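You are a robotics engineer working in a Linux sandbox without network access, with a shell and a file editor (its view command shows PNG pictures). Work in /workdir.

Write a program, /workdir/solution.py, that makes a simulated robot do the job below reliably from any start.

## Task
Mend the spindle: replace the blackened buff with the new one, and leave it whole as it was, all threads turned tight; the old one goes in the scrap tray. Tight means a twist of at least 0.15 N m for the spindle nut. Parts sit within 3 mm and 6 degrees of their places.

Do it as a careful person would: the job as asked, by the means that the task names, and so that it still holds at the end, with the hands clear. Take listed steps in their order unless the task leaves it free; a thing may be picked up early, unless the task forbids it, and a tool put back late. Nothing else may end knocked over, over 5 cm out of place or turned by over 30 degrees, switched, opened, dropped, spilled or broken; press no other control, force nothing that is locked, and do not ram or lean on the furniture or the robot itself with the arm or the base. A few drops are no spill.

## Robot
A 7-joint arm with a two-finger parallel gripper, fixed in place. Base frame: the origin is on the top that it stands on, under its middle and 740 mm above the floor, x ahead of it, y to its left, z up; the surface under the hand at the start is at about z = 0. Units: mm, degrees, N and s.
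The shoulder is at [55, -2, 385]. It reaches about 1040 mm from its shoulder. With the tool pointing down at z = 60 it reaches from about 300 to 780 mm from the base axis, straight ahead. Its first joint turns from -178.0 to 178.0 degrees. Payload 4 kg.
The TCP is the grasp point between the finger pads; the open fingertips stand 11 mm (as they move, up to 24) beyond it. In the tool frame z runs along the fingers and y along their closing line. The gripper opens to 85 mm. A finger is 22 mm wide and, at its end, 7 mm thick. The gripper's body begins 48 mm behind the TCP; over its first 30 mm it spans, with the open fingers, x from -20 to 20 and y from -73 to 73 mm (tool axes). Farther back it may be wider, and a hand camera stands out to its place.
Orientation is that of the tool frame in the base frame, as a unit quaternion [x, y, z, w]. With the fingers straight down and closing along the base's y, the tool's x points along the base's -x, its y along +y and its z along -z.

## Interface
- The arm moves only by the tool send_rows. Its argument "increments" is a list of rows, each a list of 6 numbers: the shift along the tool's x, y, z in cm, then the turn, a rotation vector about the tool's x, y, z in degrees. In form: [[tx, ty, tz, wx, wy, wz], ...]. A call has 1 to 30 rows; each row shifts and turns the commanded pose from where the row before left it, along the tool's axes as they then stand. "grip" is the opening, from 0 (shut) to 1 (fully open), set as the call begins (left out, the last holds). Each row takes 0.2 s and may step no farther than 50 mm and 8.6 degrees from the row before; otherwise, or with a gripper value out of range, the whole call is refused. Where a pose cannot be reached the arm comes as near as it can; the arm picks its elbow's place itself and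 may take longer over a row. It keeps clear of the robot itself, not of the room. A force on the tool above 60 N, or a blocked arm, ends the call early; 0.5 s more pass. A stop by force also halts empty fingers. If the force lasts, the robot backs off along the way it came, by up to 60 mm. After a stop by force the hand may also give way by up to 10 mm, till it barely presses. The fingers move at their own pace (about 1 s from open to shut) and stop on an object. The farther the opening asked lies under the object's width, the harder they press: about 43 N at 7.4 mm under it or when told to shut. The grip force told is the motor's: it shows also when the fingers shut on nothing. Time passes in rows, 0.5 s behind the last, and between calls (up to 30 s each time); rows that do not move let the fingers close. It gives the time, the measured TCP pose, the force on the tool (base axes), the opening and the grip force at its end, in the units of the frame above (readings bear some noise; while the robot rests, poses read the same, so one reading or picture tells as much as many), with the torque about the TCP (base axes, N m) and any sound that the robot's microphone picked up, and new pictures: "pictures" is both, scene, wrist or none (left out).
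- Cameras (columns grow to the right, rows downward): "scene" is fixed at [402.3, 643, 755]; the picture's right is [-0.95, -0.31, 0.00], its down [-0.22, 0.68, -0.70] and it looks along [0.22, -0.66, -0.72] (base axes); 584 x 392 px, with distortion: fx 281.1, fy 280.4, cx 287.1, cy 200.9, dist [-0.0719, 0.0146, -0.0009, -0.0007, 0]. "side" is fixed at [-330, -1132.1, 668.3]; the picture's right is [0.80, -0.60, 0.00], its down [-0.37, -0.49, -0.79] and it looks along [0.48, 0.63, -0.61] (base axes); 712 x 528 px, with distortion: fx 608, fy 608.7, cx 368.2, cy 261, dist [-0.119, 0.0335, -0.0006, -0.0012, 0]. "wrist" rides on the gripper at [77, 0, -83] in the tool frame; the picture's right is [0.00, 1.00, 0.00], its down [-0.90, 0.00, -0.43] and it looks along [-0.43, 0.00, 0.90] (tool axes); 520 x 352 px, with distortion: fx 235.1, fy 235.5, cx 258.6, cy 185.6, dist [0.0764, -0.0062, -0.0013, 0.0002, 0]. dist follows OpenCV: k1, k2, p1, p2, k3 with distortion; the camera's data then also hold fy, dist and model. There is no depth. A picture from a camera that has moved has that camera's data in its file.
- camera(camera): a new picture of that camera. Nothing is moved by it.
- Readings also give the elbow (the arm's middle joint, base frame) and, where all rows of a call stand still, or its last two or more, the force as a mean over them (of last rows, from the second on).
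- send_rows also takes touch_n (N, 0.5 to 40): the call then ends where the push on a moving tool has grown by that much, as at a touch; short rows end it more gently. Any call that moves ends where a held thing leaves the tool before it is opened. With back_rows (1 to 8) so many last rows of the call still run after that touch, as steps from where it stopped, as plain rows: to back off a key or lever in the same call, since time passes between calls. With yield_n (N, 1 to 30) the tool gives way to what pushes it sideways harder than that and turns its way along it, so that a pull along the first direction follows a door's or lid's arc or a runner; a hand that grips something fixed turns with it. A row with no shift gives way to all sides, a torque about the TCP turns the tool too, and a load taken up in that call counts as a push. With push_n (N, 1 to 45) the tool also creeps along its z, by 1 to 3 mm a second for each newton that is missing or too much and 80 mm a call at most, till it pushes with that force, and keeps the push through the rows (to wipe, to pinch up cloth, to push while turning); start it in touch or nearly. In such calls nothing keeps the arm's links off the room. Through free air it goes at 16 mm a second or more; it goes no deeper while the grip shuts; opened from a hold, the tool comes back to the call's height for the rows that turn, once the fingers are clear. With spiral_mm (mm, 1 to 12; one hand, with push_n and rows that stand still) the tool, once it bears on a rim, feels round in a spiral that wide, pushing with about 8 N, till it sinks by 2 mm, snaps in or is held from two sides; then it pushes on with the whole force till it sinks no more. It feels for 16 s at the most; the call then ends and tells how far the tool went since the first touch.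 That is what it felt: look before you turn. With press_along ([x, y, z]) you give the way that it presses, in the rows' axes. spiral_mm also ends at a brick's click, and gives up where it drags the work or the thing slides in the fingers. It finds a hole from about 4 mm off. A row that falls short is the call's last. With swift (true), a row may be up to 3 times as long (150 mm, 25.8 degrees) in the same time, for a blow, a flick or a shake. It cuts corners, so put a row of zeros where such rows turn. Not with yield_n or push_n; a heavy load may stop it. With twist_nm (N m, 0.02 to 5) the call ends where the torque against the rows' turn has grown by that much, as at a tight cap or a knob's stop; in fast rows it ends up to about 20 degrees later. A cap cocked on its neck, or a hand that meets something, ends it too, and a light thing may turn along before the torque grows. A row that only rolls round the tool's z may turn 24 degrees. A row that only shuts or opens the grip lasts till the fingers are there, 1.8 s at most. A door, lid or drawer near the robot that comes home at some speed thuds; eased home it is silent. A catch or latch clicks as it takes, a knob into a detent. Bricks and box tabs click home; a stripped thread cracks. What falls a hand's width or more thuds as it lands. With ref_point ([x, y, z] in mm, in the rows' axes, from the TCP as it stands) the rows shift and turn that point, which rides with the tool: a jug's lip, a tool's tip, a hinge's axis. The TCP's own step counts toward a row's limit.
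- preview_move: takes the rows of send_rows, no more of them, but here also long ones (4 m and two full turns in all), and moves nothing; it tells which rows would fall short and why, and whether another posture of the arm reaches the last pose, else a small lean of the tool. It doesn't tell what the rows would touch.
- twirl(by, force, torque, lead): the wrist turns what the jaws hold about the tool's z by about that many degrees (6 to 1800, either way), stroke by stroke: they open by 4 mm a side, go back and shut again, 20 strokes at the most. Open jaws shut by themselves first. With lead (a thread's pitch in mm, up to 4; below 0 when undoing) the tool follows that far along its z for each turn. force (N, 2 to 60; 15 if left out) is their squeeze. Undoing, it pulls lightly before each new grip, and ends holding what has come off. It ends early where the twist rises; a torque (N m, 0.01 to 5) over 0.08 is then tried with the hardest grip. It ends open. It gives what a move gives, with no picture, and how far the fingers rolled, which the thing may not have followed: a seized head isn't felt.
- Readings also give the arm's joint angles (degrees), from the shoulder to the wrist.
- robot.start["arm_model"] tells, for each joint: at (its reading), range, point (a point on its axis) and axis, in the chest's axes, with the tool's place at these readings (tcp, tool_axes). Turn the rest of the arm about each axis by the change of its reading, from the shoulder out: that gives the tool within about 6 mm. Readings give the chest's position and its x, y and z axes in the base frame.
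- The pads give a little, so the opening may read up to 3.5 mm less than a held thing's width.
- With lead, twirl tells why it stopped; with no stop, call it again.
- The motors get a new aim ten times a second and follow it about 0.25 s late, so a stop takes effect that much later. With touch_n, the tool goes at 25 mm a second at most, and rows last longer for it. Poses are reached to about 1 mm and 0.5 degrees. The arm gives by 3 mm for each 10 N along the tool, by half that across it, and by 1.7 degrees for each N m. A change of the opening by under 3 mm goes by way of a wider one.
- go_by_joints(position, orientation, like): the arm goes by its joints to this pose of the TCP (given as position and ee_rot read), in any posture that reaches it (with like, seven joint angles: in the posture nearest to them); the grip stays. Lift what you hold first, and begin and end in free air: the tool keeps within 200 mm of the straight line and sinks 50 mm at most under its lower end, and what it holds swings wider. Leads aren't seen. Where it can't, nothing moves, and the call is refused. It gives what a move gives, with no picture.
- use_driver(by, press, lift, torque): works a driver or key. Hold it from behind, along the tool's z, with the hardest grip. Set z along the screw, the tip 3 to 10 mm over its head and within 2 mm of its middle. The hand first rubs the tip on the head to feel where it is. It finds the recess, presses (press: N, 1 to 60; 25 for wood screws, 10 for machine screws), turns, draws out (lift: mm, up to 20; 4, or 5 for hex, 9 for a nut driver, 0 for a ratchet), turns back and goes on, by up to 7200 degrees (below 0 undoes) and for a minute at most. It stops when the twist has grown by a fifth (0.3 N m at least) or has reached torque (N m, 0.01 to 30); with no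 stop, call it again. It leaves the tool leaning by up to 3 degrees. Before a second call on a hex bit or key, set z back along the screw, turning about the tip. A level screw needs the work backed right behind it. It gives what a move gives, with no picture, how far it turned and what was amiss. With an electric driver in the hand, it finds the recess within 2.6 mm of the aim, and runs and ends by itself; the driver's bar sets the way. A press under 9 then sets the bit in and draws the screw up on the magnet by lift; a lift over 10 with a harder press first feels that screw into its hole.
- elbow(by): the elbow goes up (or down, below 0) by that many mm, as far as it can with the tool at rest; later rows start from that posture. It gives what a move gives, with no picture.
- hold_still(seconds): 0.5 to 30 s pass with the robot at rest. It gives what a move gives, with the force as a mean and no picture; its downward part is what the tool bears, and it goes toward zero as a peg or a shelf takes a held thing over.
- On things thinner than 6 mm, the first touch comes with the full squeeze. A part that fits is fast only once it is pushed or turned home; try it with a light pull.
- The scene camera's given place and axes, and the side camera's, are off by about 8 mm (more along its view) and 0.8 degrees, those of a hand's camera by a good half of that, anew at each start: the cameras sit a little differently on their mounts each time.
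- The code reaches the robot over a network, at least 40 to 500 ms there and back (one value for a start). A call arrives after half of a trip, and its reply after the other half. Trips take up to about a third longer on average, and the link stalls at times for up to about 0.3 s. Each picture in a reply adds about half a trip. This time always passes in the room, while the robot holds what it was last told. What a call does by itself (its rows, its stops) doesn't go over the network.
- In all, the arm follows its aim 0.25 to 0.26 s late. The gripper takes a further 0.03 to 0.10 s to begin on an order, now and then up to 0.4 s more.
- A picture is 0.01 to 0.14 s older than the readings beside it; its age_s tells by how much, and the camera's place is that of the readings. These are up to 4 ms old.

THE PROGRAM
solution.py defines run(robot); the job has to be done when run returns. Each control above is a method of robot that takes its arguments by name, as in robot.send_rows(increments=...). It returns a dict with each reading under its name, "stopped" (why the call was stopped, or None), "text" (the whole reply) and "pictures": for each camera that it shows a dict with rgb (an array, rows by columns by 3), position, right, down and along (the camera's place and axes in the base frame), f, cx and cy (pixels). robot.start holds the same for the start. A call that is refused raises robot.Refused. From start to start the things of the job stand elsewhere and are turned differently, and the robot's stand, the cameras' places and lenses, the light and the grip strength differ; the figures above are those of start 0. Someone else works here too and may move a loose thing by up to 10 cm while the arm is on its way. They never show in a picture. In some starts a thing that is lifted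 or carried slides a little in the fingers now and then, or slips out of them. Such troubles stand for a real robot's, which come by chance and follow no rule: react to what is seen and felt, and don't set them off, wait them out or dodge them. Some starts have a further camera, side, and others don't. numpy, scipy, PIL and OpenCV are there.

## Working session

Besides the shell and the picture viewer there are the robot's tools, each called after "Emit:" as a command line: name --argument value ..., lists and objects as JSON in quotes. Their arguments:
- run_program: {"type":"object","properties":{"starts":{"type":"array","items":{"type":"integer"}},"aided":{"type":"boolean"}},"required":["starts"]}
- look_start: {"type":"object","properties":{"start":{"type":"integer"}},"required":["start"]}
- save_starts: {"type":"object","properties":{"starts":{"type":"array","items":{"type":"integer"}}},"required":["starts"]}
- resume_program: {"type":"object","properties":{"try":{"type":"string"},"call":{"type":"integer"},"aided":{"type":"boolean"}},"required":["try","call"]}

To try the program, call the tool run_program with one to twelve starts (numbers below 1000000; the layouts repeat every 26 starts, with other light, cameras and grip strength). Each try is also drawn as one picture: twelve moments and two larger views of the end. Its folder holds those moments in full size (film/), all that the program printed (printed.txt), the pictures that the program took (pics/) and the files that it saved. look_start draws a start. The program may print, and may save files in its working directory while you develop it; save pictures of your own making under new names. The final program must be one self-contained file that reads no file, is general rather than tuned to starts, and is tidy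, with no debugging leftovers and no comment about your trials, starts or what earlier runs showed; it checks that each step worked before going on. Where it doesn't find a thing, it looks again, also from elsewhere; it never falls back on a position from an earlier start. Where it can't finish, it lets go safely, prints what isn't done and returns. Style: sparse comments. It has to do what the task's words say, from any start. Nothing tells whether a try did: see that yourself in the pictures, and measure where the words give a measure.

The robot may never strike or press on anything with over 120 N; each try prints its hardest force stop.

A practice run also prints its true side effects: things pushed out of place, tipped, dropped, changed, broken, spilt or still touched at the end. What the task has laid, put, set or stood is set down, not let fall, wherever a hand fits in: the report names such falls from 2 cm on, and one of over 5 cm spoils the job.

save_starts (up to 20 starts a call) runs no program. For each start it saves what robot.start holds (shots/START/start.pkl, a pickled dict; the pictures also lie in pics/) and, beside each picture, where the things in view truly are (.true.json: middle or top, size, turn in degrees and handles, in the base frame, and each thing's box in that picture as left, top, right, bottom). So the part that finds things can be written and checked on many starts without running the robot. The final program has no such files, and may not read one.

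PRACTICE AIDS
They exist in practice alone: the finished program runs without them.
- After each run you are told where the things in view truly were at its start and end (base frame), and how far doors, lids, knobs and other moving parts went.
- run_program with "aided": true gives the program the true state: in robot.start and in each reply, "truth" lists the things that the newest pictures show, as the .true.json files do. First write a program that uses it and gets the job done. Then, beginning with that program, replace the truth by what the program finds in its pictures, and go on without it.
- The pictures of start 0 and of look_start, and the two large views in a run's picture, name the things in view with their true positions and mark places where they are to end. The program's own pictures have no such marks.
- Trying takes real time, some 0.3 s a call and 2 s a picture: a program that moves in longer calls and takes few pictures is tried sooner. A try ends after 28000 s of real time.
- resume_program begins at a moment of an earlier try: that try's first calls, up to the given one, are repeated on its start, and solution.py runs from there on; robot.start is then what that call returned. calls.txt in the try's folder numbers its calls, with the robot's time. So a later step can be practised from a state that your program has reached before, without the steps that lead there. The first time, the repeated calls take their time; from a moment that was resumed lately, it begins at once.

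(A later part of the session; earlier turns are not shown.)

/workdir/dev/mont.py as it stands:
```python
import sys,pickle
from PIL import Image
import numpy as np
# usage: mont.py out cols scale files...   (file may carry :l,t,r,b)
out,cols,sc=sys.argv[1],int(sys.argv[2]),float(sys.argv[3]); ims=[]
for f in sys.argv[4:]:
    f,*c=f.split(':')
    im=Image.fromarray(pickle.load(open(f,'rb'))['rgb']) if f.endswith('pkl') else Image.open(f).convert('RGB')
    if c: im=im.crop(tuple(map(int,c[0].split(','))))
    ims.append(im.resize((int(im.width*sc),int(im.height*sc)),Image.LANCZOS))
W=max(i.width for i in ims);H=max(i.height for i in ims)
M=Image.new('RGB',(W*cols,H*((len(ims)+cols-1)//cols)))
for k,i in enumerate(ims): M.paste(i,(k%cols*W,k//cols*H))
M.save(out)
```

Emit:
run_program --starts '[0,1,5,8,11,13,14,18,20,21,24,25]' --aided true

```text
start 0: the program ran to its end; ended at 14 s after 7 calls; force stops 0; side effects: none; picture: runs/010_start0/film.png
truly, at the start (base frame, mm): spindle stand middle [130.0, -566.0, 77.0], turned -116.0 degrees; green abrasive wheel middle [130.0, -566.0, 46.0], turned -116.0 degrees; buff middle [104.0, -414.0, 15.0], turned 135.0 degrees; stitched cotton wheel middle [130.0, -566.0, 105.0], turned -116.0 degrees; clamp flange middle [130.0, -566.0, 120.0], turned -116.0 degrees; spindle nut middle [130.0, -566.0, 134.0], turned -116.0 degrees; tip cap middle [130.0, -566.0, 153.0], turned -116.0 degrees; blackened buff middle [130.0, -566.0, 74.0], turned -116.0 degrees; worn tray top [43.0, -777.0, 4.0], turned -102.0 degrees; spindle leaflet middle [367.0, -573.0, 133.0], turned -91.0 degrees; spares board middle [79.0, -294.0, 9.0], turned -72.0 degrees
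truly, at the end (base frame, mm): spindle stand middle [130.0, -566.0, 77.0], turned -116.0 degrees; green abrasive wheel middle [130.0, -566.0, 46.0], turned -116.0 degrees; buff middle [104.0, -414.0, 15.0], turned 135.0 degrees; stitched cotton wheel middle [130.0, -566.0, 105.0], turned -116.0 degrees; clamp flange middle [130.0, -566.0, 120.0], turned -116.0 degrees; spindle nut middle [130.0, -566.0, 134.0], turned -116.0 degrees; tip cap middle [130.0, -566.0, 153.0], turned -116.0 degrees; blackened buff middle [130.0, -566.0, 74.0], turned -116.0 degrees; worn tray top [43.0, -777.0, 4.0], turned -102.0 degrees; spindle leaflet middle [367.0, -573.0, 133.0], turned -91.0 degrees; scrap tray middle [43.0, -777.0, 15.0], turned -102.0 degrees; spares board middle [79.0, -294.0, 9.0], turned -72.0 degrees
move 3.5 p [ 115.8 -507.9  370.2] e [-0.8 -0.4  0.2] [ 0.1 -0.1  0.1] F [0.2 0.7 0.5] M [-0.03, -0.02, 0.0] g 84.8 0.0  
[-93.3, 30.4, -16.2, 73.6, 8.2, 77.3, 0.6] [42.5, -210.8, 750.8]
move 5.1 p [ 135.  -585.   349.8] e [ 0.5  0.5 -0.2] [0.1 0.2 0.1] F [-0.1 -0.4 -0.5] M [-0.01, -0.01, -0.02] g 84.8 0.0  
[-95.3, 28.8, -17.9, 84.0, 9.7, 48.8, -1.1] [34.6, -200.0, 754.4]
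move 6.8 p [ 130.2 -565.3  213.5] e [ 0.2  0.7 -1.5] [ 0.3 -0.1  0.1] F [-0.1  0.5 -0.8] M [0.01, -0.01, 0.01] g 84.8 0.1  
[-91.0, 46.5, -15.1, 74.4, 12.4, 60.9, -2.6] [50.2, -304.3, 675.0]
roll 8.9 p [ 129.9 -566.2  214.2] e [-0.1 -0.2 -0.8] [-0.1  0.1  0.3] F [ 0.5 -0.5 -0.3] M [-0.04, -0.01, -0.03] g 84.8 0.2  
     q [-107.1, 55.8, -51.6, 73.8, 43.7, 70.2, 61.2]
move 10.1 p [ 130.  -566.8  199.3] e [ 0.  -0.8 -0.7] [-0.   0.1 -0.1] F [ 0.7 -0.9 -0.2] M [0.01, -0.03, -0.02] g 84.8 0.0  
[-106.7, 56.8, -50.6, 74.4, 44.1, 68.6, 60.5] [-49.5, -333.2, 617.7]
roll 13.1 p [ 130.7 -566.7  199.7] e [ 0.7 -0.7 -0.3] [-0.1 -0.  -0. ] F [-0.2  0.6 -0.9] M [0.0, 0.01, 0.01] g 84.8 0.1  
     q [-52.7, 60.3, 66.0, 77.3, -54.9, 76.3, -41.8]
move 14.2 p [ 130.2 -566.7  199.5] e [ 0.2 -0.7 -0.5] [-0.1 -0.   0.2] F [ 0.  -0.2  0.3] M [-0.02, 0.02, -0.02] g 84.8 0.1  
[-52.8, 60.3, 65.9, 77.3, -54.8, 76.3, -41.7] [275.5, -301.5, 586.8]

start 1: the program ran to its end; ended at 16 s after 7 calls; force stops 0; side effects: none; picture: runs/010_start1/film.png
truly, at the start (base frame, mm): spindle stand middle [394.0, 492.0, 77.0], turned 85.0 degrees; green abrasive wheel middle [394.0, 492.0, 46.0], turned 85.0 degrees; buff middle [305.0, 360.0, 17.0], turned 89.0 degrees; stitched cotton wheel middle [394.0, 492.0, 105.0], turned 85.0 degrees; clamp flange middle [394.0, 492.0, 120.0], turned 85.0 degrees; spindle nut middle [394.0, 492.0, 134.0], turned 85.0 degrees; tip cap middle [394.0, 492.0, 153.0], turned 85.0 degrees; blackened buff middle [394.0, 492.0, 74.0], turned 85.0 degrees; worn tray top [515.0, 644.0, 4.0], turned 28.0 degrees; spares board middle [224.0, 270.0, 9.0], turned 21.0 degrees; spindle leaflet middle [143.0, 599.0, 133.0], turned 43.0 degrees
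truly, at the end (base frame, mm): spindle stand middle [394.0, 492.0, 77.0], turned 85.0 degrees; green abrasive wheel middle [394.0, 492.0, 46.0], turned 85.0 degrees; buff middle [305.0, 360.0, 17.0], turned 89.0 degrees; stitched cotton wheel middle [394.0, 492.0, 105.0], turned 85.0 degrees; clamp flange middle [394.0, 492.0, 120.0], turned 85.0 degrees; spindle nut middle [394.0, 492.0, 134.0], turned 85.0 degrees; tip cap middle [394.0, 492.0, 153.0], turned 85.0 degrees; blackened buff middle [394.0, 492.0, 74.0], turned 85.0 degrees; worn tray top [515.0, 644.0, 4.0], turned 28.0 degrees; scrap tray middle [515.0, 644.0, 15.0], turned 28.0 degrees; spindle leaflet middle [143.0, 599.0, 133.0], turned 43.0 degrees; spares board middle [224.0, 270.0, 9.0], turned 21.0 degrees
move 4.1 p [357.1 445.3 368.8] e [ 0.6  0.1 -1.2] [0.2 0.2 0.2] F [ 0.1 -0.7 -0.1] M [-0.02, 0.01, -0.04] g 85.1 0.0  
[72.5, 34.2, 30.7, 69.4, -17.1, 80.7, 8.0] [138.0, 226.3, 730.0]
move 6.0 p [408.5 509.  350.3] e [2.  1.4 0.3] [0.  0.3 0.3] F [-0.2  0.5 -0.9] M [0.0, 0.01, -0.02] g 85.1 0.1  
[74.6, 32.6, 31.2, 79.5, -21.2, 53.0, 11.1] [127.3, 222.7, 738.0]
move 7.8 p [395.2 491.2 216. ] e [ 1.2 -0.8  1. ] [ 0.  -0.1  0.1] F [ 0.1  0.5 -0.1] M [0.0, -0.01, 0.01] g 85.1 0.0  
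[69.2, 49.8, 27.9, 69.3, -22.9, 66.2, 10.8] [179.5, 301.0, 656.0]
roll 9.8 p [394.3 491.6 215.6] e [ 0.3 -0.4  0.6] [-0.1 -0.2  0.2] F [ 0.2 -0.6 -0.2] M [0.0, -0.01, 0.03] g 85.1 0.1  
     q [38.5, 54.0, -38.2, 67.4, 32.6, 68.9, 59.2]
move 11.1 p [394.1 491.3 199.6] e [ 0.1 -0.7 -0.4] [-0.2 -0.2 -0.1] F [-0.3  0.3  0.2] M [0.02, -0.02, -0.01] g 85.1 0.1  
[38.6, 55.0, -37.5, 68.4, 33.0, 67.0, 58.5] [329.3, 207.3, 628.9]
roll 14.2 p [394.  492.3 198.7] e [ 0.   0.3 -1.3] [ 0.2 -0.3 -0.3] F [-0.1  0.2 -0.2] M [-0.03, 0.02, 0.05] g 85.1 0.2  
     q [85.3, 65.3, 72.2, 71.4, -60.8, 82.2, -52.8]
move 15.5 p [394.4 492.1 198.9] e [ 0.4  0.1 -1.1] [ 0.1 -0.1 -0.1] F [-0.1 -0.  -0.2] M [0.02, 0.01, -0.03] g 85.1 0.1  
[85.2, 65.3, 72.0, 71.3, -60.7, 82.2, -52.6] [101.4, 382.6, 556.4]

start 5: the program ran to its end; ended at 15 s after 7 calls; force stops 0; side effects: none; picture: runs/010_start5/film.png
truly, at the start (base frame, mm): spindle stand middle [74.0, -584.0, 77.0], turned -113.0 degrees; green abrasive wheel middle [74.0, -584.0, 46.0], turned -113.0 degrees; buff middle [144.0, -398.0, 17.0], turned 37.0 degrees; stitched cotton wheel middle [74.0, -584.0, 105.0], turned -113.0 degrees; clamp flange middle [74.0, -584.0, 120.0], turned -113.0 degrees; spindle nut middle [74.0, -584.0, 134.0], turned -113.0 degrees; tip cap middle [74.0, -584.0, 153.0], turned -113.0 degrees; blackened buff middle [74.0, -584.0, 74.0], turned -113.0 degrees; worn tray top [61.0, -788.0, 4.0], turned -101.0 degrees; spares board middle [102.0, -344.0, 9.0], turned -95.0 degrees; spindle leaflet middle [406.0, -533.0, 133.0], turned -77.0 degrees; scrap tray middle [61.0, -788.0, 15.0], turned -101.0 degrees
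truly, at the end (base frame, mm): spindle stand middle [74.0, -584.0, 77.0], turned -113.0 degrees; green abrasive wheel middle [74.0, -584.0, 46.0], turned -113.0 degrees; buff middle [144.0, -398.0, 17.0], turned 37.0 degrees; stitched cotton wheel middle [74.0, -584.0, 105.0], turned -113.0 degrees; clamp flange middle [74.0, -584.0, 120.0], turned -113.0 degrees; spindle nut middle [74.0, -584.0, 134.0], turned -113.0 degrees; tip cap middle [74.0, -584.0, 153.0], turned -113.0 degrees; blackened buff middle [74.0, -584.0, 74.0], turned -113.0 degrees; worn tray top [61.0, -788.0, 4.0], turned -101.0 degrees; scrap tray middle [61.0, -788.0, 15.0], turned -101.0 degrees; spares board middle [102.0, -344.0, 9.0], turned -95.0 degrees; spindle leaflet middle [406.0, -533.0, 133.0], turned -77.0 degrees
move 3.3 p [  66.2 -525.4  370. ] e [-0.3 -0.9  0. ] [-0.2 -0.   0.1] F [ 0.1 -0.7  0.5] M [-0.01, -0.03, 0.04] g 85.1 0.0  
[-100.1, 32.7, -19.3, 70.4, 10.5, 78.6, -1.1] [14.9, -219.9, 742.9]
move 5.0 p [  77.2 -603.6  350.1] e [0.7 0.2 0.1] [ 0.2 -0.1  0. ] F [ 0.3  0.  -0.2] M [0.02, 0.0, 0.0] g 85.1 0.1  
[-101.3, 30.7, -18.9, 80.9, 10.6, 50.2, -1.6] [15.0, -208.2, 750.3]
move 6.9 p [  75.  -583.6  213.9] e [ 1.   0.4 -1.1] [0.2 0.2 0.1] F [-0.4  0.6  0.2] M [0.0, 0.03, 0.02] g 85.1 0.2  
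[-96.5, 48.3, -15.8, 70.7, 13.3, 63.0, -3.1] [16.6, -309.1, 667.0]
roll 9.1 p [  73.1 -583.9  214.5] e [-0.9  0.1 -0.5] [0.1 0.  0.3] F [-0.4 -0.9 -0.9] M [0.0, -0.02, -0.02] g 85.1 0.0  
     q [-111.8, 57.6, -52.2, 69.9, 44.3, 72.5, 62.2]
move 10.3 p [  73.9 -584.2  199.8] e [-0.1 -0.2 -0.2] [ 0.2  0.  -0.1] F [-0.1 -0.3  0.4] M [-0.03, -0.01, 0.02] g 85.1 0.1  
[-111.5, 58.5, -51.2, 70.6, 44.6, 70.9, 61.6] [-76.6, -328.8, 608.0]
roll 13.3 p [  74.4 -584.6  200.1] e [ 0.4 -0.6  0.1] [-0.1  0.1 -0.3] F [ 0.3 -0.4  0.1] M [-0.03, 0.0, 0.0] g 85.1 0.0  
     q [-59.9, 61.1, 65.2, 73.7, -54.5, 77.3, -43.9]
move 14.5 p [  73.8 -584.5  200.2] e [-0.2 -0.5  0.2] [-0.   0.1  0.1] F [ 0.  -0.  -0.1] M [0.0, 0.0, 0.0] g 85.1 0.1  
[-60.0, 61.0, 65.0, 73.7, -54.3, 77.3, -43.7] [237.3, -326.2, 586.6]

start 8: the program ran to its end; ended at 13 s after 7 calls; force stops 0; side effects: none; picture: runs/010_start8/film.png
truly, at the start (base frame, mm): spindle stand middle [67.0, -581.0, 77.0], turned -103.0 degrees; green abrasive wheel middle [67.0, -581.0, 46.0], turned -103.0 degrees; buff middle [214.0, -591.0, 8.0], turned 92.0 degrees; stitched cotton wheel middle [67.0, -581.0, 105.0], turned -103.0 degrees; clamp flange middle [67.0, -581.0, 120.0], turned -103.0 degrees; spindle nut middle [67.0, -581.0, 134.0], turned -103.0 degrees; tip cap middle [67.0, -581.0, 153.0], turned -103.0 degrees; blackened buff middle [67.0, -581.0, 74.0], turned -103.0 degrees; worn tray top [120.0, -762.0, 4.0], turned -73.0 degrees; spares board middle [101.0, -288.0, 9.0], turned -80.0 degrees
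truly, at the end (base frame, mm): spindle stand middle [67.0, -581.0, 77.0], turned -103.0 degrees; green abrasive wheel middle [67.0, -581.0, 46.0], turned -103.0 degrees; buff middle [214.0, -591.0, 8.0], turned 92.0 degrees; stitched cotton wheel middle [67.0, -581.0, 105.0], turned -103.0 degrees; clamp flange middle [67.0, -581.0, 120.0], turned -103.0 degrees; spindle nut middle [67.0, -581.0, 134.0], turned -103.0 degrees; tip cap middle [67.0, -581.0, 153.0], turned -103.0 degrees; blackened buff middle [67.0, -581.0, 74.0], turned -103.0 degrees; worn tray top [120.0, -762.0, 4.0], turned -73.0 degrees; scrap tray middle [120.0, -762.0, 15.0], turned -73.0 degrees; spindle leaflet middle [386.0, -566.0, 133.0], turned -82.0 degrees; spares board middle [101.0, -288.0, 9.0], turned -80.0 degrees
move 3.2 p [  59.6 -521.4  369.3] e [-0.5 -0.  -0.7] [ 0.2  0.  -0.1] F [ 0.5 -0.6  0. ] M [-0.01, 0.01, 0.02] g 85.3 0.0  
[-97.5, 31.6, -13.1, 71.2, 7.0, 78.1, 1.4] [25.1, -217.5, 747.0]
move 4.7 p [  69.1 -600.   349.9] e [-0.2  0.9 -0.1] [-0.1 -0.  -0.1] F [-0.3  0.3 -0.1] M [0.01, 0.03, -0.01] g 85.3 0.0  
[-99.6, 29.7, -14.7, 82.0, 7.4, 49.3, 0.7] [19.3, -205.2, 753.0]
move 6.1 p [  65.8 -579.3  214.5] e [-1.2  1.7 -0.5] [ 0.2 -0.2 -0.1] F [ 0.7 -0.7 -0.2] M [0.0, 0.01, -0.03] g 85.3 0.0  
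[-95.7, 47.2, -12.0, 72.1, 9.7, 61.9, -0.6] [23.2, -306.6, 669.9]
roll 8.0 p [  65.6 -580.5  215.7] e [-1.4  0.5  0.7] [-0.3 -0.  -0.1] F [0.4 0.5 0.4] M [-0.02, 0.03, -0.05] g 85.3 0.0  
     q [-118.1, 66.8, -73.7, 71.0, 62.8, 83.1, 52.6]
move 9.1 p [  66.3 -580.6  200.1] e [-0.7  0.4  0.1] [ 0.2  0.  -0. ] F [-0.3  0.   0.5] M [0.0, -0.03, -0.04] g 85.3 0.0  
[-117.7, 67.9, -72.6, 71.3, 63.1, 82.0, 52.5] [-129.6, -338.7, 548.1]
roll 11.7 p [  67.  -581.8  200.3] e [ 0.  -0.8  0.3] [-0.2 -0.1 -0.2] F [ 0.1 -0.3  0.6] M [-0.01, -0.04, -0.04] g 85.3 0.1  
     q [-68.7, 52.4, 42.1, 74.2, -35.6, 66.4, -54.0]
move 12.7 p [  66.6 -581.6  200. ] e [-0.4 -0.6  0. ] [-0.1 -0.1  0.2] F [ 0.1 -0.1 -0.2] M [0.01, -0.01, 0.03] g 85.3 0.1  
[-68.9, 52.3, 41.9, 74.1, -35.4, 66.5, -53.8] [172.6, -316.9, 637.3]

start 11: the program ran to its end; ended at 14 s after 7 calls; force stops 0; side effects: none; picture: runs/010_start11/film.png
truly, at the start (base frame, mm): spindle stand middle [55.0, -597.0, 77.0], turned -63.0 degrees; green abrasive wheel middle [55.0, -597.0, 46.0], turned -63.0 degrees; buff middle [207.0, -311.0, 13.0], turned -23.0 degrees; stitched cotton wheel middle [55.0, -597.0, 105.0], turned -63.0 degrees; clamp flange middle [55.0, -597.0, 120.0], turned -63.0 degrees; spindle nut middle [55.0, -597.0, 134.0], turned -63.0 degrees; tip cap middle [55.0, -597.0, 153.0], turned -63.0 degrees; blackened buff middle [55.0, -597.0, 74.0], turned -63.0 degrees; worn tray top [19.0, -775.0, 4.0], turned -98.0 degrees; spares board middle [81.0, -257.0, 9.0], turned -98.0 degrees
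truly, at the end (base frame, mm): spindle stand middle [55.0, -597.0, 77.0], turned -63.0 degrees; green abrasive wheel middle [55.0, -597.0, 46.0], turned -63.0 degrees; buff middle [207.0, -311.0, 13.0], turned -23.0 degrees; stitched cotton wheel middle [55.0, -597.0, 105.0], turned -63.0 degrees; clamp flange middle [55.0, -597.0, 120.0], turned -63.0 degrees; spindle nut middle [55.0, -597.0, 134.0], turned -63.0 degrees; tip cap middle [55.0, -597.0, 153.0], turned -63.0 degrees; blackened buff middle [55.0, -597.0, 74.0], turned -63.0 degrees; worn tray top [19.0, -775.0, 4.0], turned -98.0 degrees; scrap tray middle [19.0, -775.0, 15.0], turned -98.0 degrees; spindle leaflet middle [420.0, -566.0, 133.0], turned -104.0 degrees; spares board middle [81.0, -257.0, 9.0], turned -98.0 degrees
move 3.2 p [  48.1 -537.5  369. ] e [-1.4 -0.2 -1. ] [ 0.2  0.2 -0.1] F [-0.3  0.3  0.5] M [-0.04, -0.01, -0.01] g 85.4 0.1  
[-100.8, 34.5, -18.0, 67.2, 10.4, 80.1, -0.8] [9.9, -231.0, 731.5]
move 4.7 p [  56.  -618.2  348.5] e [-0.8 -1.3 -1.5] [ 0.2  0.2 -0.1] F [-0.6  0.2  0.8] M [0.01, 0.01, -0.02] g 85.4 0.1  
[-103.2, 32.8, -19.7, 77.8, 12.1, 51.5, -2.4] [2.0, -219.4, 738.8]
move 6.3 p [  54.5 -598.6  213.4] e [-0.5 -1.6 -1.6] [ 0.2  0.  -0.1] F [0.5 0.6 0. ] M [-0.02, -0.01, 0.05] g 85.4 0.0  
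[-98.5, 50.2, -16.4, 66.8, 13.9, 64.9, -3.0] [6.2, -319.1, 656.4]
roll 8.3 p [  54.8 -597.8  215.5] e [-0.2 -0.8  0.5] [0. 0. 0.] F [ 0.6  0.3 -0.5] M [-0.02, 0.02, -0.01] g 85.4 0.1  
     q [-112.0, 58.3, -50.5, 66.4, 43.2, 73.4, 63.8]
move 9.4 p [  55.7 -596.8  199.4] e [ 0.7  0.2 -0.6] [ 0.   0.  -0.2] F [-0.1 -0.3 -0.8] M [-0.01, 0.01, 0.05] g 85.4 0.0  
[-111.8, 59.2, -49.6, 67.4, 43.6, 71.5, 63.0] [-79.3, -331.0, 606.4]
roll 12.4 p [  55.7 -596.8  199.7] e [ 0.7  0.2 -0.3] [-0.1  0.1  0.1] F [ 0.5  0.9 -0.9] M [0.03, -0.05, -0.01] g 85.4 0.1  
     q [-62.6, 62.7, 66.1, 70.5, -55.7, 79.1, -44.8]
move 13.5 p [  55.2 -596.7  199.8] e [ 0.2  0.3 -0.2] [-0.1  0.1  0.1] F [ 0.2 -0.1  0.2] M [0.03, -0.03, 0.0] g 85.4 0.0  
[-62.7, 62.6, 66.0, 70.5, -55.6, 79.1, -44.7] [223.9, -337.6, 574.3]

start 13: the program ran to its end; ended at 13 s after 7 calls; force stops 0; side effects: none; picture: runs/010_start13/film.png
truly, at the start (base frame, mm): spindle stand middle [-2.0, -508.0, 77.0], turned -117.0 degrees; green abrasive wheel middle [-2.0, -508.0, 46.0], turned -117.0 degrees; buff middle [77.0, -277.0, 17.0], turned -59.0 degrees; stitched cotton wheel middle [-2.0, -508.0, 105.0], turned -117.0 degrees; clamp flange middle [-2.0, -508.0, 120.0], turned -117.0 degrees; spindle nut middle [-2.0, -508.0, 134.0], turned -117.0 degrees; tip cap middle [-2.0, -508.0, 153.0], turned -117.0 degrees; blackened buff middle [-2.0, -508.0, 74.0], turned -117.0 degrees; worn tray top [74.0, -749.0, 4.0], turned -124.0 degrees; spares board middle [37.0, -259.0, 9.0], turned -94.0 degrees
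truly, at the end (base frame, mm): spindle stand middle [-2.0, -508.0, 77.0], turned -117.0 degrees; green abrasive wheel middle [-2.0, -508.0, 46.0], turned -117.0 degrees; buff middle [77.0, -277.0, 17.0], turned -59.0 degrees; stitched cotton wheel middle [-2.0, -508.0, 105.0], turned -117.0 degrees; clamp flange middle [-2.0, -508.0, 120.0], turned -117.0 degrees; spindle nut middle [-2.0, -508.0, 134.0], turned -117.0 degrees; tip cap middle [-2.0, -508.0, 153.0], turned -117.0 degrees; blackened buff middle [-2.0, -508.0, 74.0], turned -117.0 degrees; worn tray top [74.0, -749.0, 4.0], turned -124.0 degrees; scrap tray middle [74.0, -749.0, 15.0], turned -124.0 degrees; spares board middle [37.0, -259.0, 9.0], turned -94.0 degrees; spindle leaflet middle [343.0, -500.0, 133.0], turned -93.0 degrees
move 3.0 p [  -0.9 -447.   371.3] e [0.9 1.  1.3] [0.3 0.2 0.1] F [-0.5  0.4  0.7] M [0.01, 0.01, -0.02] g 85.1 0.0  
[-108.5, 22.4, -15.6, 85.9, 6.3, 72.9, 1.9] [3.3, -148.1, 771.8]
move 4.5 p [  -1.5 -526.2  350.8] e [0.6 1.8 0.8] [ 0.  -0.1  0.1] F [-0.2 -0.5  0.1] M [-0.02, 0.0, -0.01] g 85.1 0.0  
[-111.2, 21.0, -17.5, 95.9, 6.0, 44.1, 2.1] [1.7, -136.9, 780.3]
move 5.9 p [  -0.6 -508.6  215. ] e [ 1.4 -0.6  0. ] [ 0.1 -0.1 -0.2] F [0.1 0.1 0.1] M [0.01, 0.02, 0.03] g 85.1 0.0  
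[-105.1, 39.5, -13.4, 88.2, 10.4, 53.6, -1.9] [-14.9, -257.2, 710.0]
roll 7.8 p [  -2.4 -508.   215.3] e [-0.4  0.   0.3] [-0.1 -0.1 -0.2] F [-0.6  0.6 -0.5] M [-0.01, -0.01, -0.02] g 85.1 0.0  
     q [-132.3, 62.6, -75.2, 87.3, 61.3, 78.0, 45.2]
move 8.8 p [  -1.4 -508.8  200.7] e [ 0.6 -0.8  0.7] [-0.1 -0.1  0.3] F [-0.4 -0.1 -0.5] M [-0.01, 0.02, 0.03] g 85.1 0.1  
[-131.9, 63.6, -74.0, 88.0, 62.2, 76.5, 45.0] [-195.5, -273.5, 576.6]
roll 11.4 p [  -1.2 -508.5  200.6] e [ 0.8 -0.5  0.6] [-0.2 -0.4 -0.3] F [-0.1  0.2  0.1] M [0.03, 0.08, -0.01] g 85.1 0.1  
     q [-72.7, 44.6, 41.6, 90.8, -33.9, 57.6, -49.8]
move 12.5 p [  -1.7 -508.2  200.3] e [ 0.3 -0.2  0.3] [-0.1 -0.2  0.1] F [ 0.2 -0.1 -0. ] M [-0.04, -0.03, -0.02] g 85.1 0.1  
[-72.8, 44.6, 41.4, 90.7, -33.6, 57.7, -49.6] [141.7, -287.1, 680.4]

start 14: the program ran to its end; ended at 13 s after 7 calls; force stops 0; side effects: none; picture: runs/010_start14/film.png
truly, at the start (base frame, mm): spindle stand middle [3.0, -660.0, 77.0], turned -83.0 degrees; green abrasive wheel middle [3.0, -660.0, 46.0], turned -83.0 degrees; buff middle [86.0, -538.0, 8.0], turned 70.0 degrees; stitched cotton wheel middle [3.0, -660.0, 105.0], turned -83.0 degrees; clamp flange middle [3.0, -660.0, 120.0], turned -83.0 degrees; spindle nut middle [3.0, -660.0, 134.0], turned -83.0 degrees; tip cap middle [3.0, -660.0, 153.0], turned -83.0 degrees; blackened buff middle [3.0, -660.0, 74.0], turned -83.0 degrees; worn tray top [81.0, -831.0, 4.0], turned -115.0 degrees; spindle leaflet middle [300.0, -492.0, 133.0], turned -77.0 degrees
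truly, at the end (base frame, mm): spindle stand middle [3.0, -660.0, 77.0], turned -83.0 degrees; green abrasive wheel middle [3.0, -660.0, 46.0], turned -83.0 degrees; buff middle [86.0, -538.0, 8.0], turned 70.0 degrees; stitched cotton wheel middle [3.0, -660.0, 105.0], turned -83.0 degrees; clamp flange middle [3.0, -660.0, 120.0], turned -83.0 degrees; spindle nut middle [3.0, -660.0, 134.0], turned -83.0 degrees; tip cap middle [3.0, -660.0, 153.0], turned -83.0 degrees; blackened buff middle [3.0, -660.0, 74.0], turned -83.0 degrees; worn tray top [81.0, -831.0, 4.0], turned -115.0 degrees; scrap tray middle [81.0, -831.0, 15.0], turned -115.0 degrees; spindle leaflet middle [300.0, -492.0, 133.0], turned -77.0 degrees; spares board middle [20.0, -333.0, 9.0], turned -87.0 degrees
move 3.1 p [   2.  -600.   369.5] e [-0.7  0.  -0.5] [0.  0.  0.1] F [-0.7  0.3  0. ] M [-0.03, -0.04, -0.01] g 85.1 0.1  
[-101.0, 44.2, -13.9, 48.5, 9.6, 88.2, 1.0] [-2.8, -284.6, 686.1]
move 4.5 p [   2.2 -679.6  349.6] e [-0.9  0.4 -0.4] [0.2 0.2 0.1] F [-0.1  0.  -1. ] M [-0.01, 0.02, 0.01] g 85.1 0.1  
[-103.6, 41.2, -16.3, 61.8, 11.2, 58.6, -0.7] [-10.4, -264.8, 703.5]
move 6.1 p [   1.7 -660.3  214.1] e [-1.3 -0.3 -0.9] [-0.2 -0.   0.1] F [-0.3 -0.1  0.4] M [0.0, -0.01, 0.0] g 85.1 0.1  
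[-99.3, 59.1, -12.3, 46.3, 10.9, 75.2, 0.6] [-1.3, -358.2, 604.4]
roll 8.0 p [   2.5 -660.   214.8] e [-0.5  0.  -0.2] [-0.1  0.   0.4] F [ 1.1 -0.1  0.5] M [-0.02, 0.01, 0.02] g 85.1 0.1  
     q [-109.1, 65.3, -47.4, 45.4, 42.5, 81.7, 71.8]
move 8.9 p [   2.9 -660.   200.1] e [-0.1  0.   0.1] [-0.1  0.   0.1] F [ 0.  -0.5  0.3] M [0.02, 0.02, 0.03] g 85.1 0.1  
[-109.7, 66.5, -48.7, 46.5, 44.4, 80.5, 70.5] [-78.4, -358.8, 555.2]
roll 11.9 p [   3.5 -659.9  200.7] e [0.5 0.1 0.7] [-0.3 -0.  -0.1] F [ 0.   0.7 -0.4] M [-0.01, 0.03, 0.04] g 85.1 0.1  
     q [-75.8, 67.4, 61.8, 49.6, -54.9, 85.0, -55.6]
move 12.8 p [   3.3 -659.9  200.6] e [0.3 0.1 0.6] [-0.3 -0.1  0.2] F [-0.2  0.   0.1] M [0.03, 0.0, -0.01] g 85.1 0.0  
[-75.9, 67.4, 61.6, 49.5, -54.8, 85.0, -55.5] [147.4, -378.0, 540.2]

start 18: the program ran to its end; ended at 14 s after 7 calls; force stops 0; side effects: none; picture: runs/010_start18/film.png
truly, at the start (base frame, mm): spindle stand middle [390.0, 499.0, 77.0], turned 46.0 degrees; green abrasive wheel middle [390.0, 499.0, 46.0], turned 46.0 degrees; buff middle [217.0, 363.0, 17.0], turned -74.0 degrees; stitched cotton wheel middle [390.0, 499.0, 105.0], turned 46.0 degrees; clamp flange middle [390.0, 499.0, 120.0], turned 46.0 degrees; spindle nut middle [390.0, 499.0, 134.0], turned 46.0 degrees; tip cap middle [390.0, 499.0, 153.0], turned 46.0 degrees; blackened buff middle [390.0, 499.0, 74.0], turned 46.0 degrees; worn tray top [541.0, 704.0, 4.0], turned 47.0 degrees; spindle leaflet middle [154.0, 700.0, 133.0], turned 35.0 degrees; spares board middle [203.0, 318.0, 9.0], turned 34.0 degrees; polishing cloth middle [-164.0, 240.0, 17.0], its own corners [[-160.0, 152.0, 12.0], [-93.0, 188.0, 10.0], [-195.0, 299.0, 1.0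], [-269.0, 208.0, 1.0]], 25% lying open
truly, at the end (base frame, mm): spindle stand middle [390.0, 499.0, 77.0], turned 46.0 degrees; green abrasive wheel middle [390.0, 499.0, 46.0], turned 46.0 degrees; buff middle [217.0, 363.0, 17.0], turned -74.0 degrees; stitched cotton wheel middle [390.0, 499.0, 105.0], turned 46.0 degrees; clamp flange middle [390.0, 499.0, 120.0], turned 46.0 degrees; spindle nut middle [390.0, 499.0, 134.0], turned 46.0 degrees; tip cap middle [390.0, 499.0, 153.0], turned 46.0 degrees; blackened buff middle [390.0, 499.0, 74.0], turned 46.0 degrees; worn tray top [541.0, 704.0, 4.0], turned 47.0 degrees; scrap tray middle [541.0, 704.0, 15.0], turned 47.0 degrees; spindle leaflet middle [154.0, 700.0, 133.0], turned 35.0 degrees; spares board middle [203.0, 318.0, 9.0], turned 34.0 degrees
move 4.0 p [353.3 451.2 369.1] e [ 0.2 -0.5 -0.9] [-0.1  0.2  0.1] F [ 0.4  0.3 -0.5] M [0.0, 0.02, -0.01] g 85.1 0.1  
[71.4, 34.3, 27.5, 68.4, -15.3, 80.9, 6.4] [143.3, 223.9, 730.7]
move 5.5 p [402.4 514.  348.4] e [ 0.1 -0.8 -1.6] [-0.2 -0.2  0.1] F [ 0.6 -0.1 -0.3] M [-0.01, 0.0, -0.01] g 85.1 0.1  
[73.1, 32.1, 26.6, 79.5, -17.1, 51.9, 8.0] [133.8, 215.2, 739.6]
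move 7.0 p [389.4 499.2 214.2] e [-0.6  0.2 -0.8] [0.2 0.2 0.1] F [ 0.3 -0.5  0.3] M [0.01, -0.02, -0.01] g 85.1 0.0  
[67.7, 49.8, 23.6, 68.2, -19.7, 65.8, 8.4] [189.1, 298.2, 655.6]
roll 8.8 p [389.9 498.8 214.3] e [-0.1 -0.2 -0.7] [-0.2  0.1  0.6] F [-0.1 -0.6  0.1] M [0.04, -0.02, -0.02] g 85.1 0.1  
     q [38.3, 55.5, -41.3, 66.2, 35.4, 70.5, 58.3]
move 9.8 p [389.9 499.2 199.5] e [-0.1  0.2 -0.5] [-0.2  0.1  0.2] F [0.6 0.2 0.2] M [0.0, 0.02, 0.01] g 85.1 0.0  
[38.5, 56.5, -40.6, 66.9, 35.6, 68.8, 57.7] [337.6, 210.5, 625.3]
roll 12.9 p [390.1 498.4 199.2] e [ 0.1 -0.6 -0.8] [-0.1  0.1 -0. ] F [-0.4 -1.  -0.7] M [0.05, -0.02, -0.04] g 85.1 0.1  
     q [85.4, 65.9, 72.6, 69.9, -61.3, 83.5, -53.0]
move 14.0 p [390.4 498.8 200. ] e [ 0.4 -0.2  0. ] [ 0.   0.1 -0. ] F [-0.3  0.2  0.1] M [0.01, 0.0, -0.03] g 85.1 0.0  
[85.4, 65.8, 72.6, 70.0, -61.3, 83.4, -52.9] [102.1, 383.3, 555.0]

start 20: the program ran to its end; ended at 14 s after 7 calls; force stops 0; side effects: none; picture: runs/010_start20/film.png
truly, at the start (base frame, mm): spindle stand middle [27.0, -568.0, 77.0], turned -75.0 degrees; green abrasive wheel middle [27.0, -568.0, 46.0], turned -75.0 degrees; buff middle [149.0, -525.0, 8.0], turned -121.0 degrees; stitched cotton wheel middle [27.0, -568.0, 105.0], turned -75.0 degrees; clamp flange middle [27.0, -568.0, 120.0], turned -75.0 degrees; spindle nut middle [27.0, -568.0, 134.0], turned -75.0 degrees; tip cap middle [27.0, -568.0, 153.0], turned -75.0 degrees; blackened buff middle [27.0, -568.0, 74.0], turned -75.0 degrees; worn tray top [105.0, -787.0, 4.0], turned -83.0 degrees; spindle leaflet middle [344.0, -468.0, 133.0], turned -82.0 degrees; spares board middle [52.0, -309.0, 9.0], turned -96.0 degrees
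truly, at the end (base frame, mm): spindle stand middle [27.0, -568.0, 77.0], turned -75.0 degrees; green abrasive wheel middle [27.0, -568.0, 46.0], turned -75.0 degrees; buff middle [149.0, -525.0, 8.0], turned -121.0 degrees; stitched cotton wheel middle [27.0, -568.0, 105.0], turned -75.0 degrees; clamp flange middle [27.0, -568.0, 120.0], turned -75.0 degrees; spindle nut middle [27.0, -568.0, 134.0], turned -75.0 degrees; tip cap middle [27.0, -568.0, 153.0], turned -75.0 degrees; blackened buff middle [27.0, -568.0, 74.0], turned -75.0 degrees; worn tray top [105.0, -787.0, 4.0], turned -83.0 degrees; scrap tray middle [105.0, -787.0, 15.0], turned -83.0 degrees; spares board middle [52.0, -309.0, 9.0], turned -96.0 degrees; spindle leaflet middle [344.0, -468.0, 133.0], turned -82.0 degrees
move 3.3 p [  23.8 -508.2  370.4] e [-0.4 -0.1  0.4] [0.2 0.1 0. ] F [-0.6  0.2  0.2] M [-0.01, -0.01, 0.02] g 85.3 0.1  
[-99.8, 29.6, -9.7, 74.0, 5.0, 77.0, 3.0] [17.6, -204.7, 753.0]
move 4.9 p [  28.2 -587.6  350.8] e [0.3 0.4 0.8] [0.1 0.  0.1] F [ 0.6 -0.5  0.2] M [0.01, 0.02, 0.03] g 85.3 0.0  
[-102.1, 28.0, -11.9, 84.2, 5.0, 48.7, 2.6] [14.6, -190.0, 755.2]
move 6.5 p [  28.7 -566.9  217. ] e [1.7 1.1 2. ] [0.1 0.1 0. ] F [ 0.1 -0.4  0.2] M [-0.01, 0.01, -0.02] g 85.3 0.0  
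[-97.4, 45.1, -7.7, 75.1, 6.4, 60.3, 1.5] [17.8, -292.7, 681.9]
roll 8.5 p [  26.9 -567.6  216. ] e [-0.1  0.4  1. ] [-0.  -0.3  0.3] F [ 0.3  0.6 -0.7] M [0.0, -0.02, -0.02] g 85.3 0.0  
     q [-122.9, 64.8, -71.4, 73.7, 60.0, 80.7, 52.8]
move 9.7 p [  28.  -567.7  201.6] e [1.  0.3 1.6] [-0.  -0.3  0.2] F [-0.1  0.   0.5] M [0.01, -0.02, 0.01] g 85.3 0.0  
[-122.7, 65.6, -70.3, 74.6, 60.5, 79.1, 52.1] [-154.9, -315.2, 566.3]
roll 12.4 p [  27.7 -568.5  200.5] e [ 0.7 -0.5  0.5] [ 0.   0.  -0.3] F [ 0.  -0.2 -0.5] M [0.02, 0.03, 0.01] g 85.3 0.0  
     q [-70.3, 52.0, 45.7, 77.3, -38.0, 66.3, -51.7]
move 13.6 p [  27.2 -568.2  200.3] e [ 0.2 -0.2  0.3] [ 0.1  0.1 -0. ] F [-0.1 -0.1 -0.1] M [-0.01, 0.0, 0.01] g 85.3 0.1  
[-70.4, 52.1, 45.5, 77.2, -37.8, 66.3, -51.5] [168.0, -317.1, 638.7]

start 21: the program ran to its end; ended at 15 s after 7 calls; force stops 0; side effects: none; picture: runs/010_start21/film.png
truly, at the start (base frame, mm): spindle stand middle [398.0, 505.0, 77.0], turned 68.0 degrees; green abrasive wheel middle [398.0, 505.0, 46.0], turned 68.0 degrees; buff middle [241.0, 471.0, 8.0], turned -92.0 degrees; stitched cotton wheel middle [398.0, 505.0, 105.0], turned 68.0 degrees; clamp flange middle [398.0, 505.0, 120.0], turned 68.0 degrees; spindle nut middle [398.0, 505.0, 134.0], turned 68.0 degrees; tip cap middle [398.0, 505.0, 153.0], turned 68.0 degrees; blackened buff middle [398.0, 505.0, 74.0], turned 68.0 degrees; worn tray top [548.0, 629.0, 4.0], turned 23.0 degrees; spindle leaflet middle [164.0, 655.0, 133.0], turned 54.0 degrees
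truly, at the end (base frame, mm): spindle stand middle [398.0, 505.0, 77.0], turned 68.0 degrees; green abrasive wheel middle [398.0, 505.0, 46.0], turned 68.0 degrees; buff middle [241.0, 471.0, 8.0], turned -92.0 degrees; stitched cotton wheel middle [398.0, 505.0, 105.0], turned 68.0 degrees; clamp flange middle [398.0, 505.0, 120.0], turned 68.0 degrees; spindle nut middle [398.0, 505.0, 134.0], turned 68.0 degrees; tip cap middle [398.0, 505.0, 153.0], turned 68.0 degrees; blackened buff middle [398.0, 505.0, 74.0], turned 68.0 degrees; worn tray top [548.0, 629.0, 4.0], turned 23.0 degrees; scrap tray middle [548.0, 629.0, 15.0], turned 23.0 degrees; spindle leaflet middle [164.0, 655.0, 133.0], turned 54.0 degrees; spares board middle [206.0, 266.0, 9.0], turned 51.0 degrees
move 4.1 p [361.2 457.5 371.6] e [ 0.3 -0.4  1.6] [ 0.1  0.1 -0.2] F [0.6 1.1 0.8] M [0.0, 0.04, 0.01] g 85.2 0.0  
[72.3, 35.9, 30.9, 65.9, -17.8, 82.5, 7.6] [140.8, 236.1, 722.8]
move 5.8 p [411.3 521.6 349.7] e [ 0.9  0.9 -0.3] [ 0.1  0.2 -0.1] F [ 0.8  0.3 -0.3] M [0.04, 0.01, 0.0] g 85.2 0.1  
[74.7, 34.3, 31.6, 76.9, -21.9, 54.1, 10.8] [131.7, 230.3, 729.9]
move 7.5 p [398.3 506.9 215.3] e [0.3 1.9 0.3] [-0.1 -0.1 -0.2] F [ 0.9  0.6 -0.1] M [0.04, 0.0, -0.02] g 85.2 0.0  
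[69.2, 51.8, 28.5, 65.1, -23.7, 68.4, 10.1] [183.3, 307.9, 642.0]
roll 9.4 p [398.4 505.3 215.3] e [0.4 0.3 0.3] [0.1 0.2 0.3] F [-1.5 -0.7 -1. ] M [0.04, -0.07, -0.01] g 85.2 0.0  
     q [39.9, 55.5, -37.3, 63.6, 31.8, 70.5, 61.1]
move 10.6 p [398.9 505.2 201.5] e [0.9 0.2 1.5] [ 0.1  0.2 -0.1] F [-1.3  0.8 -0.1] M [-0.02, 0.01, 0.01] g 85.2 0.0  
[40.0, 56.3, -36.7, 64.3, 32.0, 68.8, 60.6] [331.1, 221.1, 622.2]
roll 13.6 p [397.8 505.5 200.2] e [-0.2  0.5  0.2] [ 0.   0.1 -0.2] F [0.1 0.8 1.2] M [-0.06, -0.04, -0.01] g 85.2 0.1  
     q [83.2, 64.7, 68.5, 67.2, -58.3, 82.0, -55.6]
move 14.8 p [398.  505.4 200.5] e [0.  0.4 0.5] [0.  0.1 0.1] F [ 0.1 -0.1 -0. ] M [-0.03, 0.02, 0.0] g 85.2 0.0  
[83.2, 64.7, 68.4, 67.1, -58.2, 82.1, -55.4] [116.2, 378.8, 562.5]

start 24: the program ran to its end; ended at 13 s after 7 calls; force stops 0; side effects: none; picture: runs/010_start24/film.png
truly, at the start (base frame, mm): spindle stand middle [344.0, 517.0, 77.0], turned 46.0 degrees; green abrasive wheel middle [344.0, 517.0, 46.0], turned 46.0 degrees; buff middle [407.0, 412.0, 8.0], turned -113.0 degrees; stitched cotton wheel middle [344.0, 517.0, 105.0], turned 46.0 degrees; clamp flange middle [344.0, 517.0, 120.0], turned 46.0 degrees; spindle nut middle [344.0, 517.0, 134.0], turned 46.0 degrees; tip cap middle [344.0, 517.0, 153.0], turned 46.0 degrees; blackened buff middle [344.0, 517.0, 74.0], turned 46.0 degrees; worn tray top [575.0, 569.0, 4.0], turned 30.0 degrees; spares board middle [239.0, 249.0, 9.0], turned 59.0 degrees; spindle leaflet middle [143.0, 576.0, 133.0], turned 44.0 degrees
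truly, at the end (base frame, mm): spindle stand middle [344.0, 517.0, 77.0], turned 46.0 degrees; green abrasive wheel middle [344.0, 517.0, 46.0], turned 46.0 degrees; buff middle [407.0, 412.0, 8.0], turned -113.0 degrees; stitched cotton wheel middle [344.0, 517.0, 105.0], turned 46.0 degrees; clamp flange middle [344.0, 517.0, 120.0], turned 46.0 degrees; spindle nut middle [344.0, 517.0, 134.0], turned 46.0 degrees; tip cap middle [344.0, 517.0, 153.0], turned 46.0 degrees; blackened buff middle [344.0, 517.0, 74.0], turned 46.0 degrees; worn tray top [575.0, 569.0, 4.0], turned 30.0 degrees; spindle leaflet middle [143.0, 576.0, 133.0], turned 44.0 degrees; scrap tray middle [575.0, 569.0, 15.0], turned 30.0 degrees; spares board middle [239.0, 249.0, 9.0], turned 59.0 degrees
move 3.8 p [310.3 466.8 370. ] e [-0.5 -0.2  0. ] [-0.1  0.1 -0.2] F [ 0.7  0.6 -0.4] M [0.0, 0.01, 0.02] g 85.2 0.0  
[68.4, 31.9, 12.0, 69.9, -6.4, 79.0, -0.7] [147.3, 205.9, 738.5]
move 5.2 p [355.  533.3 351.5] e [-0.1 -0.4  1.5] [-0.3  0.2  0.2] F [-0.6  0.6 -0.1] M [0.01, -0.02, -0.03] g 85.2 0.2  
[69.9, 30.0, 13.3, 80.2, -7.3, 50.9, 0.7] [137.0, 196.6, 748.1]
move 6.7 p [342.9 518.  215.7] e [-1.1  1.   0.7] [ 0.  -0.3 -0.1] F [-0.1 -0.4  0.3] M [0.01, 0.02, 0.0] g 85.2 0.0  
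[66.7, 47.6, 10.6, 69.9, -8.6, 63.2, 0.8] [192.3, 287.0, 670.3]
roll 8.4 p [344.1 517.4 216.8] e [0.1 0.4 1.8] [ 0.1 -0.1  0.2] F [ 0.5 -1.3  0.6] M [0.03, 0.02, 0.02] g 85.2 0.0  
     q [38.2, 58.5, -53.7, 68.5, 45.9, 73.8, 51.1]
move 9.4 p [344.1 517.4 201.3] e [0.1 0.4 1.3] [-0.2 -0.2 -0.1] F [ 0.1  0.4 -0.4] M [0.0, 0.0, -0.02] g 85.2 0.0  
[38.4, 59.5, -52.7, 69.2, 46.2, 72.2, 50.5] [345.6, 217.3, 602.7]
roll 12.1 p [343.6 517.9 200.4] e [-0.4  0.9  0.4] [ 0.2 -0.2 -0. ] F [ 0.1  0.1 -0.4] M [0.02, 0.0, 0.0] g 85.2 0.0  
     q [89.1, 60.9, 63.9, 72.4, -53.7, 77.1, -55.4]
move 13.1 p [343.9 517.4 200.3] e [-0.1  0.4  0.3] [0.1 0.1 0.2] F [-0.2 -0.   0. ] M [-0.03, 0.01, -0.01] g 85.2 0.0  
[88.9, 60.9, 63.7, 72.3, -53.5, 77.1, -55.2] [75.2, 367.1, 586.0]

start 25: the program ran to its end; ended at 13 s after 7 calls; force stops 0; side effects: none; picture: runs/010_start25/film.png
truly, at the start (base frame, mm): spindle stand middle [161.0, -547.0, 77.0], turned -83.0 degrees; green abrasive wheel middle [161.0, -547.0, 46.0], turned -83.0 degrees; buff middle [204.0, -425.0, 8.0], turned 42.0 degrees; stitched cotton wheel middle [161.0, -547.0, 105.0], turned -83.0 degrees; clamp flange middle [161.0, -547.0, 120.0], turned -83.0 degrees; spindle nut middle [161.0, -547.0, 134.0], turned -83.0 degrees; tip cap middle [161.0, -547.0, 153.0], turned -83.0 degrees; blackened buff middle [161.0, -547.0, 74.0], turned -83.0 degrees; worn tray top [96.0, -808.0, 4.0], turned -91.0 degrees; spares board middle [40.0, -324.0, 9.0], turned -87.0 degrees; spindle leaflet middle [411.0, -561.0, 133.0], turned -79.0 degrees
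truly, at the end (base frame, mm): spindle stand middle [161.0, -547.0, 77.0], turned -83.0 degrees; green abrasive wheel middle [161.0, -547.0, 46.0], turned -83.0 degrees; buff middle [204.0, -425.0, 8.0], turned 42.0 degrees; stitched cotton wheel middle [161.0, -547.0, 105.0], turned -83.0 degrees; clamp flange middle [161.0, -547.0, 120.0], turned -83.0 degrees; spindle nut middle [161.0, -547.0, 134.0], turned -83.0 degrees; tip cap middle [161.0, -547.0, 153.0], turned -83.0 degrees; blackened buff middle [161.0, -547.0, 74.0], turned -83.0 degrees; worn tray top [96.0, -808.0, 4.0], turned -91.0 degrees; spindle leaflet middle [411.0, -561.0, 133.0], turned -79.0 degrees; spares board middle [40.0, -324.0, 9.0], turned -87.0 degrees; scrap tray middle [96.0, -808.0, 15.0], turned -91.0 degrees
move 3.4 p [ 143.3 -489.2  369.6] e [-0.8  0.2 -0.4] [0.2 0.  0. ] F [-0.2 -0.4  0.2] M [0.01, -0.03, -0.01] g 85.1 0.2  
[-90.7, 28.5, -16.9, 76.8, 8.2, 76.0, 0.1] [51.5, -198.9, 755.4]
move 4.8 p [ 166.9 -566.1  350.5] e [0.3 0.1 0.5] [-0.2  0.1 -0.2] F [-0.1  0.1  0.4] M [-0.02, -0.01, 0.02] g 85.1 0.1  
[-92.4, 26.9, -18.0, 87.1, 9.4, 47.4, -1.2] [46.5, -189.2, 759.1]
move 6.3 p [ 160.8 -547.   216.1] e [-0.2  0.   1.1] [-0.2  0.1  0.1] F [ 0.5  0.2 -0.6] M [0.0, 0.01, 0.01] g 85.1 0.0  
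[-87.9, 44.5, -15.3, 78.1, 12.7, 59.0, -3.2] [62.6, -292.5, 686.1]
roll 8.1 p [ 161.  -547.5  214.7] e [ 0.  -0.5 -0.3] [-0.1 -0.   0.2] F [-0.2  0.1 -1.1] M [0.0, -0.01, 0.05] g 85.1 0.0  
     q [-104.3, 53.8, -50.4, 77.2, 42.2, 68.1, 60.8]
move 9.1 p [ 160.9 -547.3  201.4] e [-0.1 -0.3  1.4] [-0.1 -0.  -0.1] F [ 1.  -0.6 -0.2] M [-0.01, 0.03, 0.0] g 85.1 0.1  
[-104.0, 54.6, -49.4, 78.0, 42.6, 66.5, 60.1] [-28.0, -328.4, 629.9]
roll 11.7 p [ 160.9 -547.5  200.4] e [-0.1 -0.5  0.4] [-0.2  0.1 -0.4] F [-0.4  0.6 -0.6] M [-0.03, -0.01, -0.03] g 85.1 0.0  
     q [-47.6, 59.5, 67.4, 81.1, -55.3, 75.3, -40.1]
move 12.7 p [ 160.8 -546.9  200.5] e [-0.2  0.1  0.5] [-0.2  0.1 -0.1] F [ 0.1  0.2 -0.1] M [0.01, 0.03, 0.03] g 85.1 0.0  
[-47.7, 59.4, 67.2, 81.2, -55.1, 75.2, -39.8] [299.8, -278.6, 593.3]
```

```bash
cd /workdir; ls -l --time-style=full-iso runs/*/v0.pkl runs/*/v4.pkl | cut -c42-50,66-120 | sort; grep -h '^\[' runs/*_start24/printed.txt runs/*_start13/printed.txt
```

```text
2 21:00:300 runs/010_start1/v0.pkl
2 21:00:300 runs/010_start11/v0.pkl
2 21:00:300 runs/010_start20/v0.pkl
2 21:00:300 runs/010_start8/v0.pkl
2 21:00:400 runs/010_start11/v4.pkl
2 21:00:400 runs/010_start8/v4.pkl
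2 21:00:500 runs/010_start0/v0.pkl
2 21:00:500 runs/010_start1/v4.pkl
2 21:00:500 runs/010_start20/v4.pkl
2 21:00:500 runs/010_start25/v0.pkl
2 21:00:500 runs/010_start5/v0.pkl
2 21:01:000 runs/010_start13/v0.pkl
2 21:01:000 runs/010_start25/v4.pkl
2 21:01:100 runs/010_start0/v4.pkl
2 21:01:100 runs/010_start13/v4.pkl
2 21:01:100 runs/010_start18/v0.pkl
2 21:01:100 runs/010_start5/v4.pkl
2 21:01:200 runs/010_start14/v0.pkl
2 21:01:200 runs/010_start21/v0.pkl
2 21:01:200 runs/010_start24/v0.pkl
2 21:01:300 runs/010_start14/v4.pkl
2 21:01:300 runs/010_start18/v4.pkl
2 21:01:300 runs/010_start21/v4.pkl
2 21:01:300 runs/010_start24/v4.pkl
[68.4, 31.9, 12.0, 69.9, -6.4, 79.0, -0.7] [147.3, 205.9, 738.5]
[69.9, 30.0, 13.3, 80.2, -7.3, 50.9, 0.7] [137.0, 196.6, 748.1]
[66.7, 47.6, 10.6, 69.9, -8.6, 63.2, 0.8] [192.3, 287.0, 670.3]
[38.4, 59.5, -52.7, 69.2, 46.2, 72.2, 50.5] [345.6, 217.3, 602.7]
[88.9, 60.9, 63.7, 72.3, -53.5, 77.1, -55.2] [75.2, 367.1, 586.0]
[-108.5, 22.4, -15.6, 85.9, 6.3, 72.9, 1.9] [3.3, -148.1, 771.8]
[-111.2, 21.0, -17.5, 95.9, 6.0, 44.1, 2.1] [1.7, -136.9, 780.3]
[-105.1, 39.5, -13.4, 88.2, 10.4, 53.6, -1.9] [-14.9, -257.2, 710.0]
[-131.9, 63.6, -74.0, 88.0, 62.2, 76.5, 45.0] [-195.5, -273.5, 576.6]
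[-72.8, 44.6, 41.4, 90.7, -33.6, 57.7, -49.6] [141.7, -287.1, 680.4]
```

```bash
cd /workdir; R=runs/010_start; python3 dev/mont.py z.png 4 0.9 ${R}1/v0.pkl ${R}1/v1.pkl ${R}1/v2.pkl ${R}1/v3.pkl ${R}13/v0.pkl ${R}13/v1.pkl ${R}13/v2.pkl ${R}13/v4.pkl ${R}24/v0.pkl ${R}24/v1.pkl ${R}24/v2.pkl ${R}24/v3.pkl ${R}25/v0.pkl ${R}25/v1.pkl ${R}14/v0.pkl ${R}14/v2.pkl
```

```text
(no output)
```

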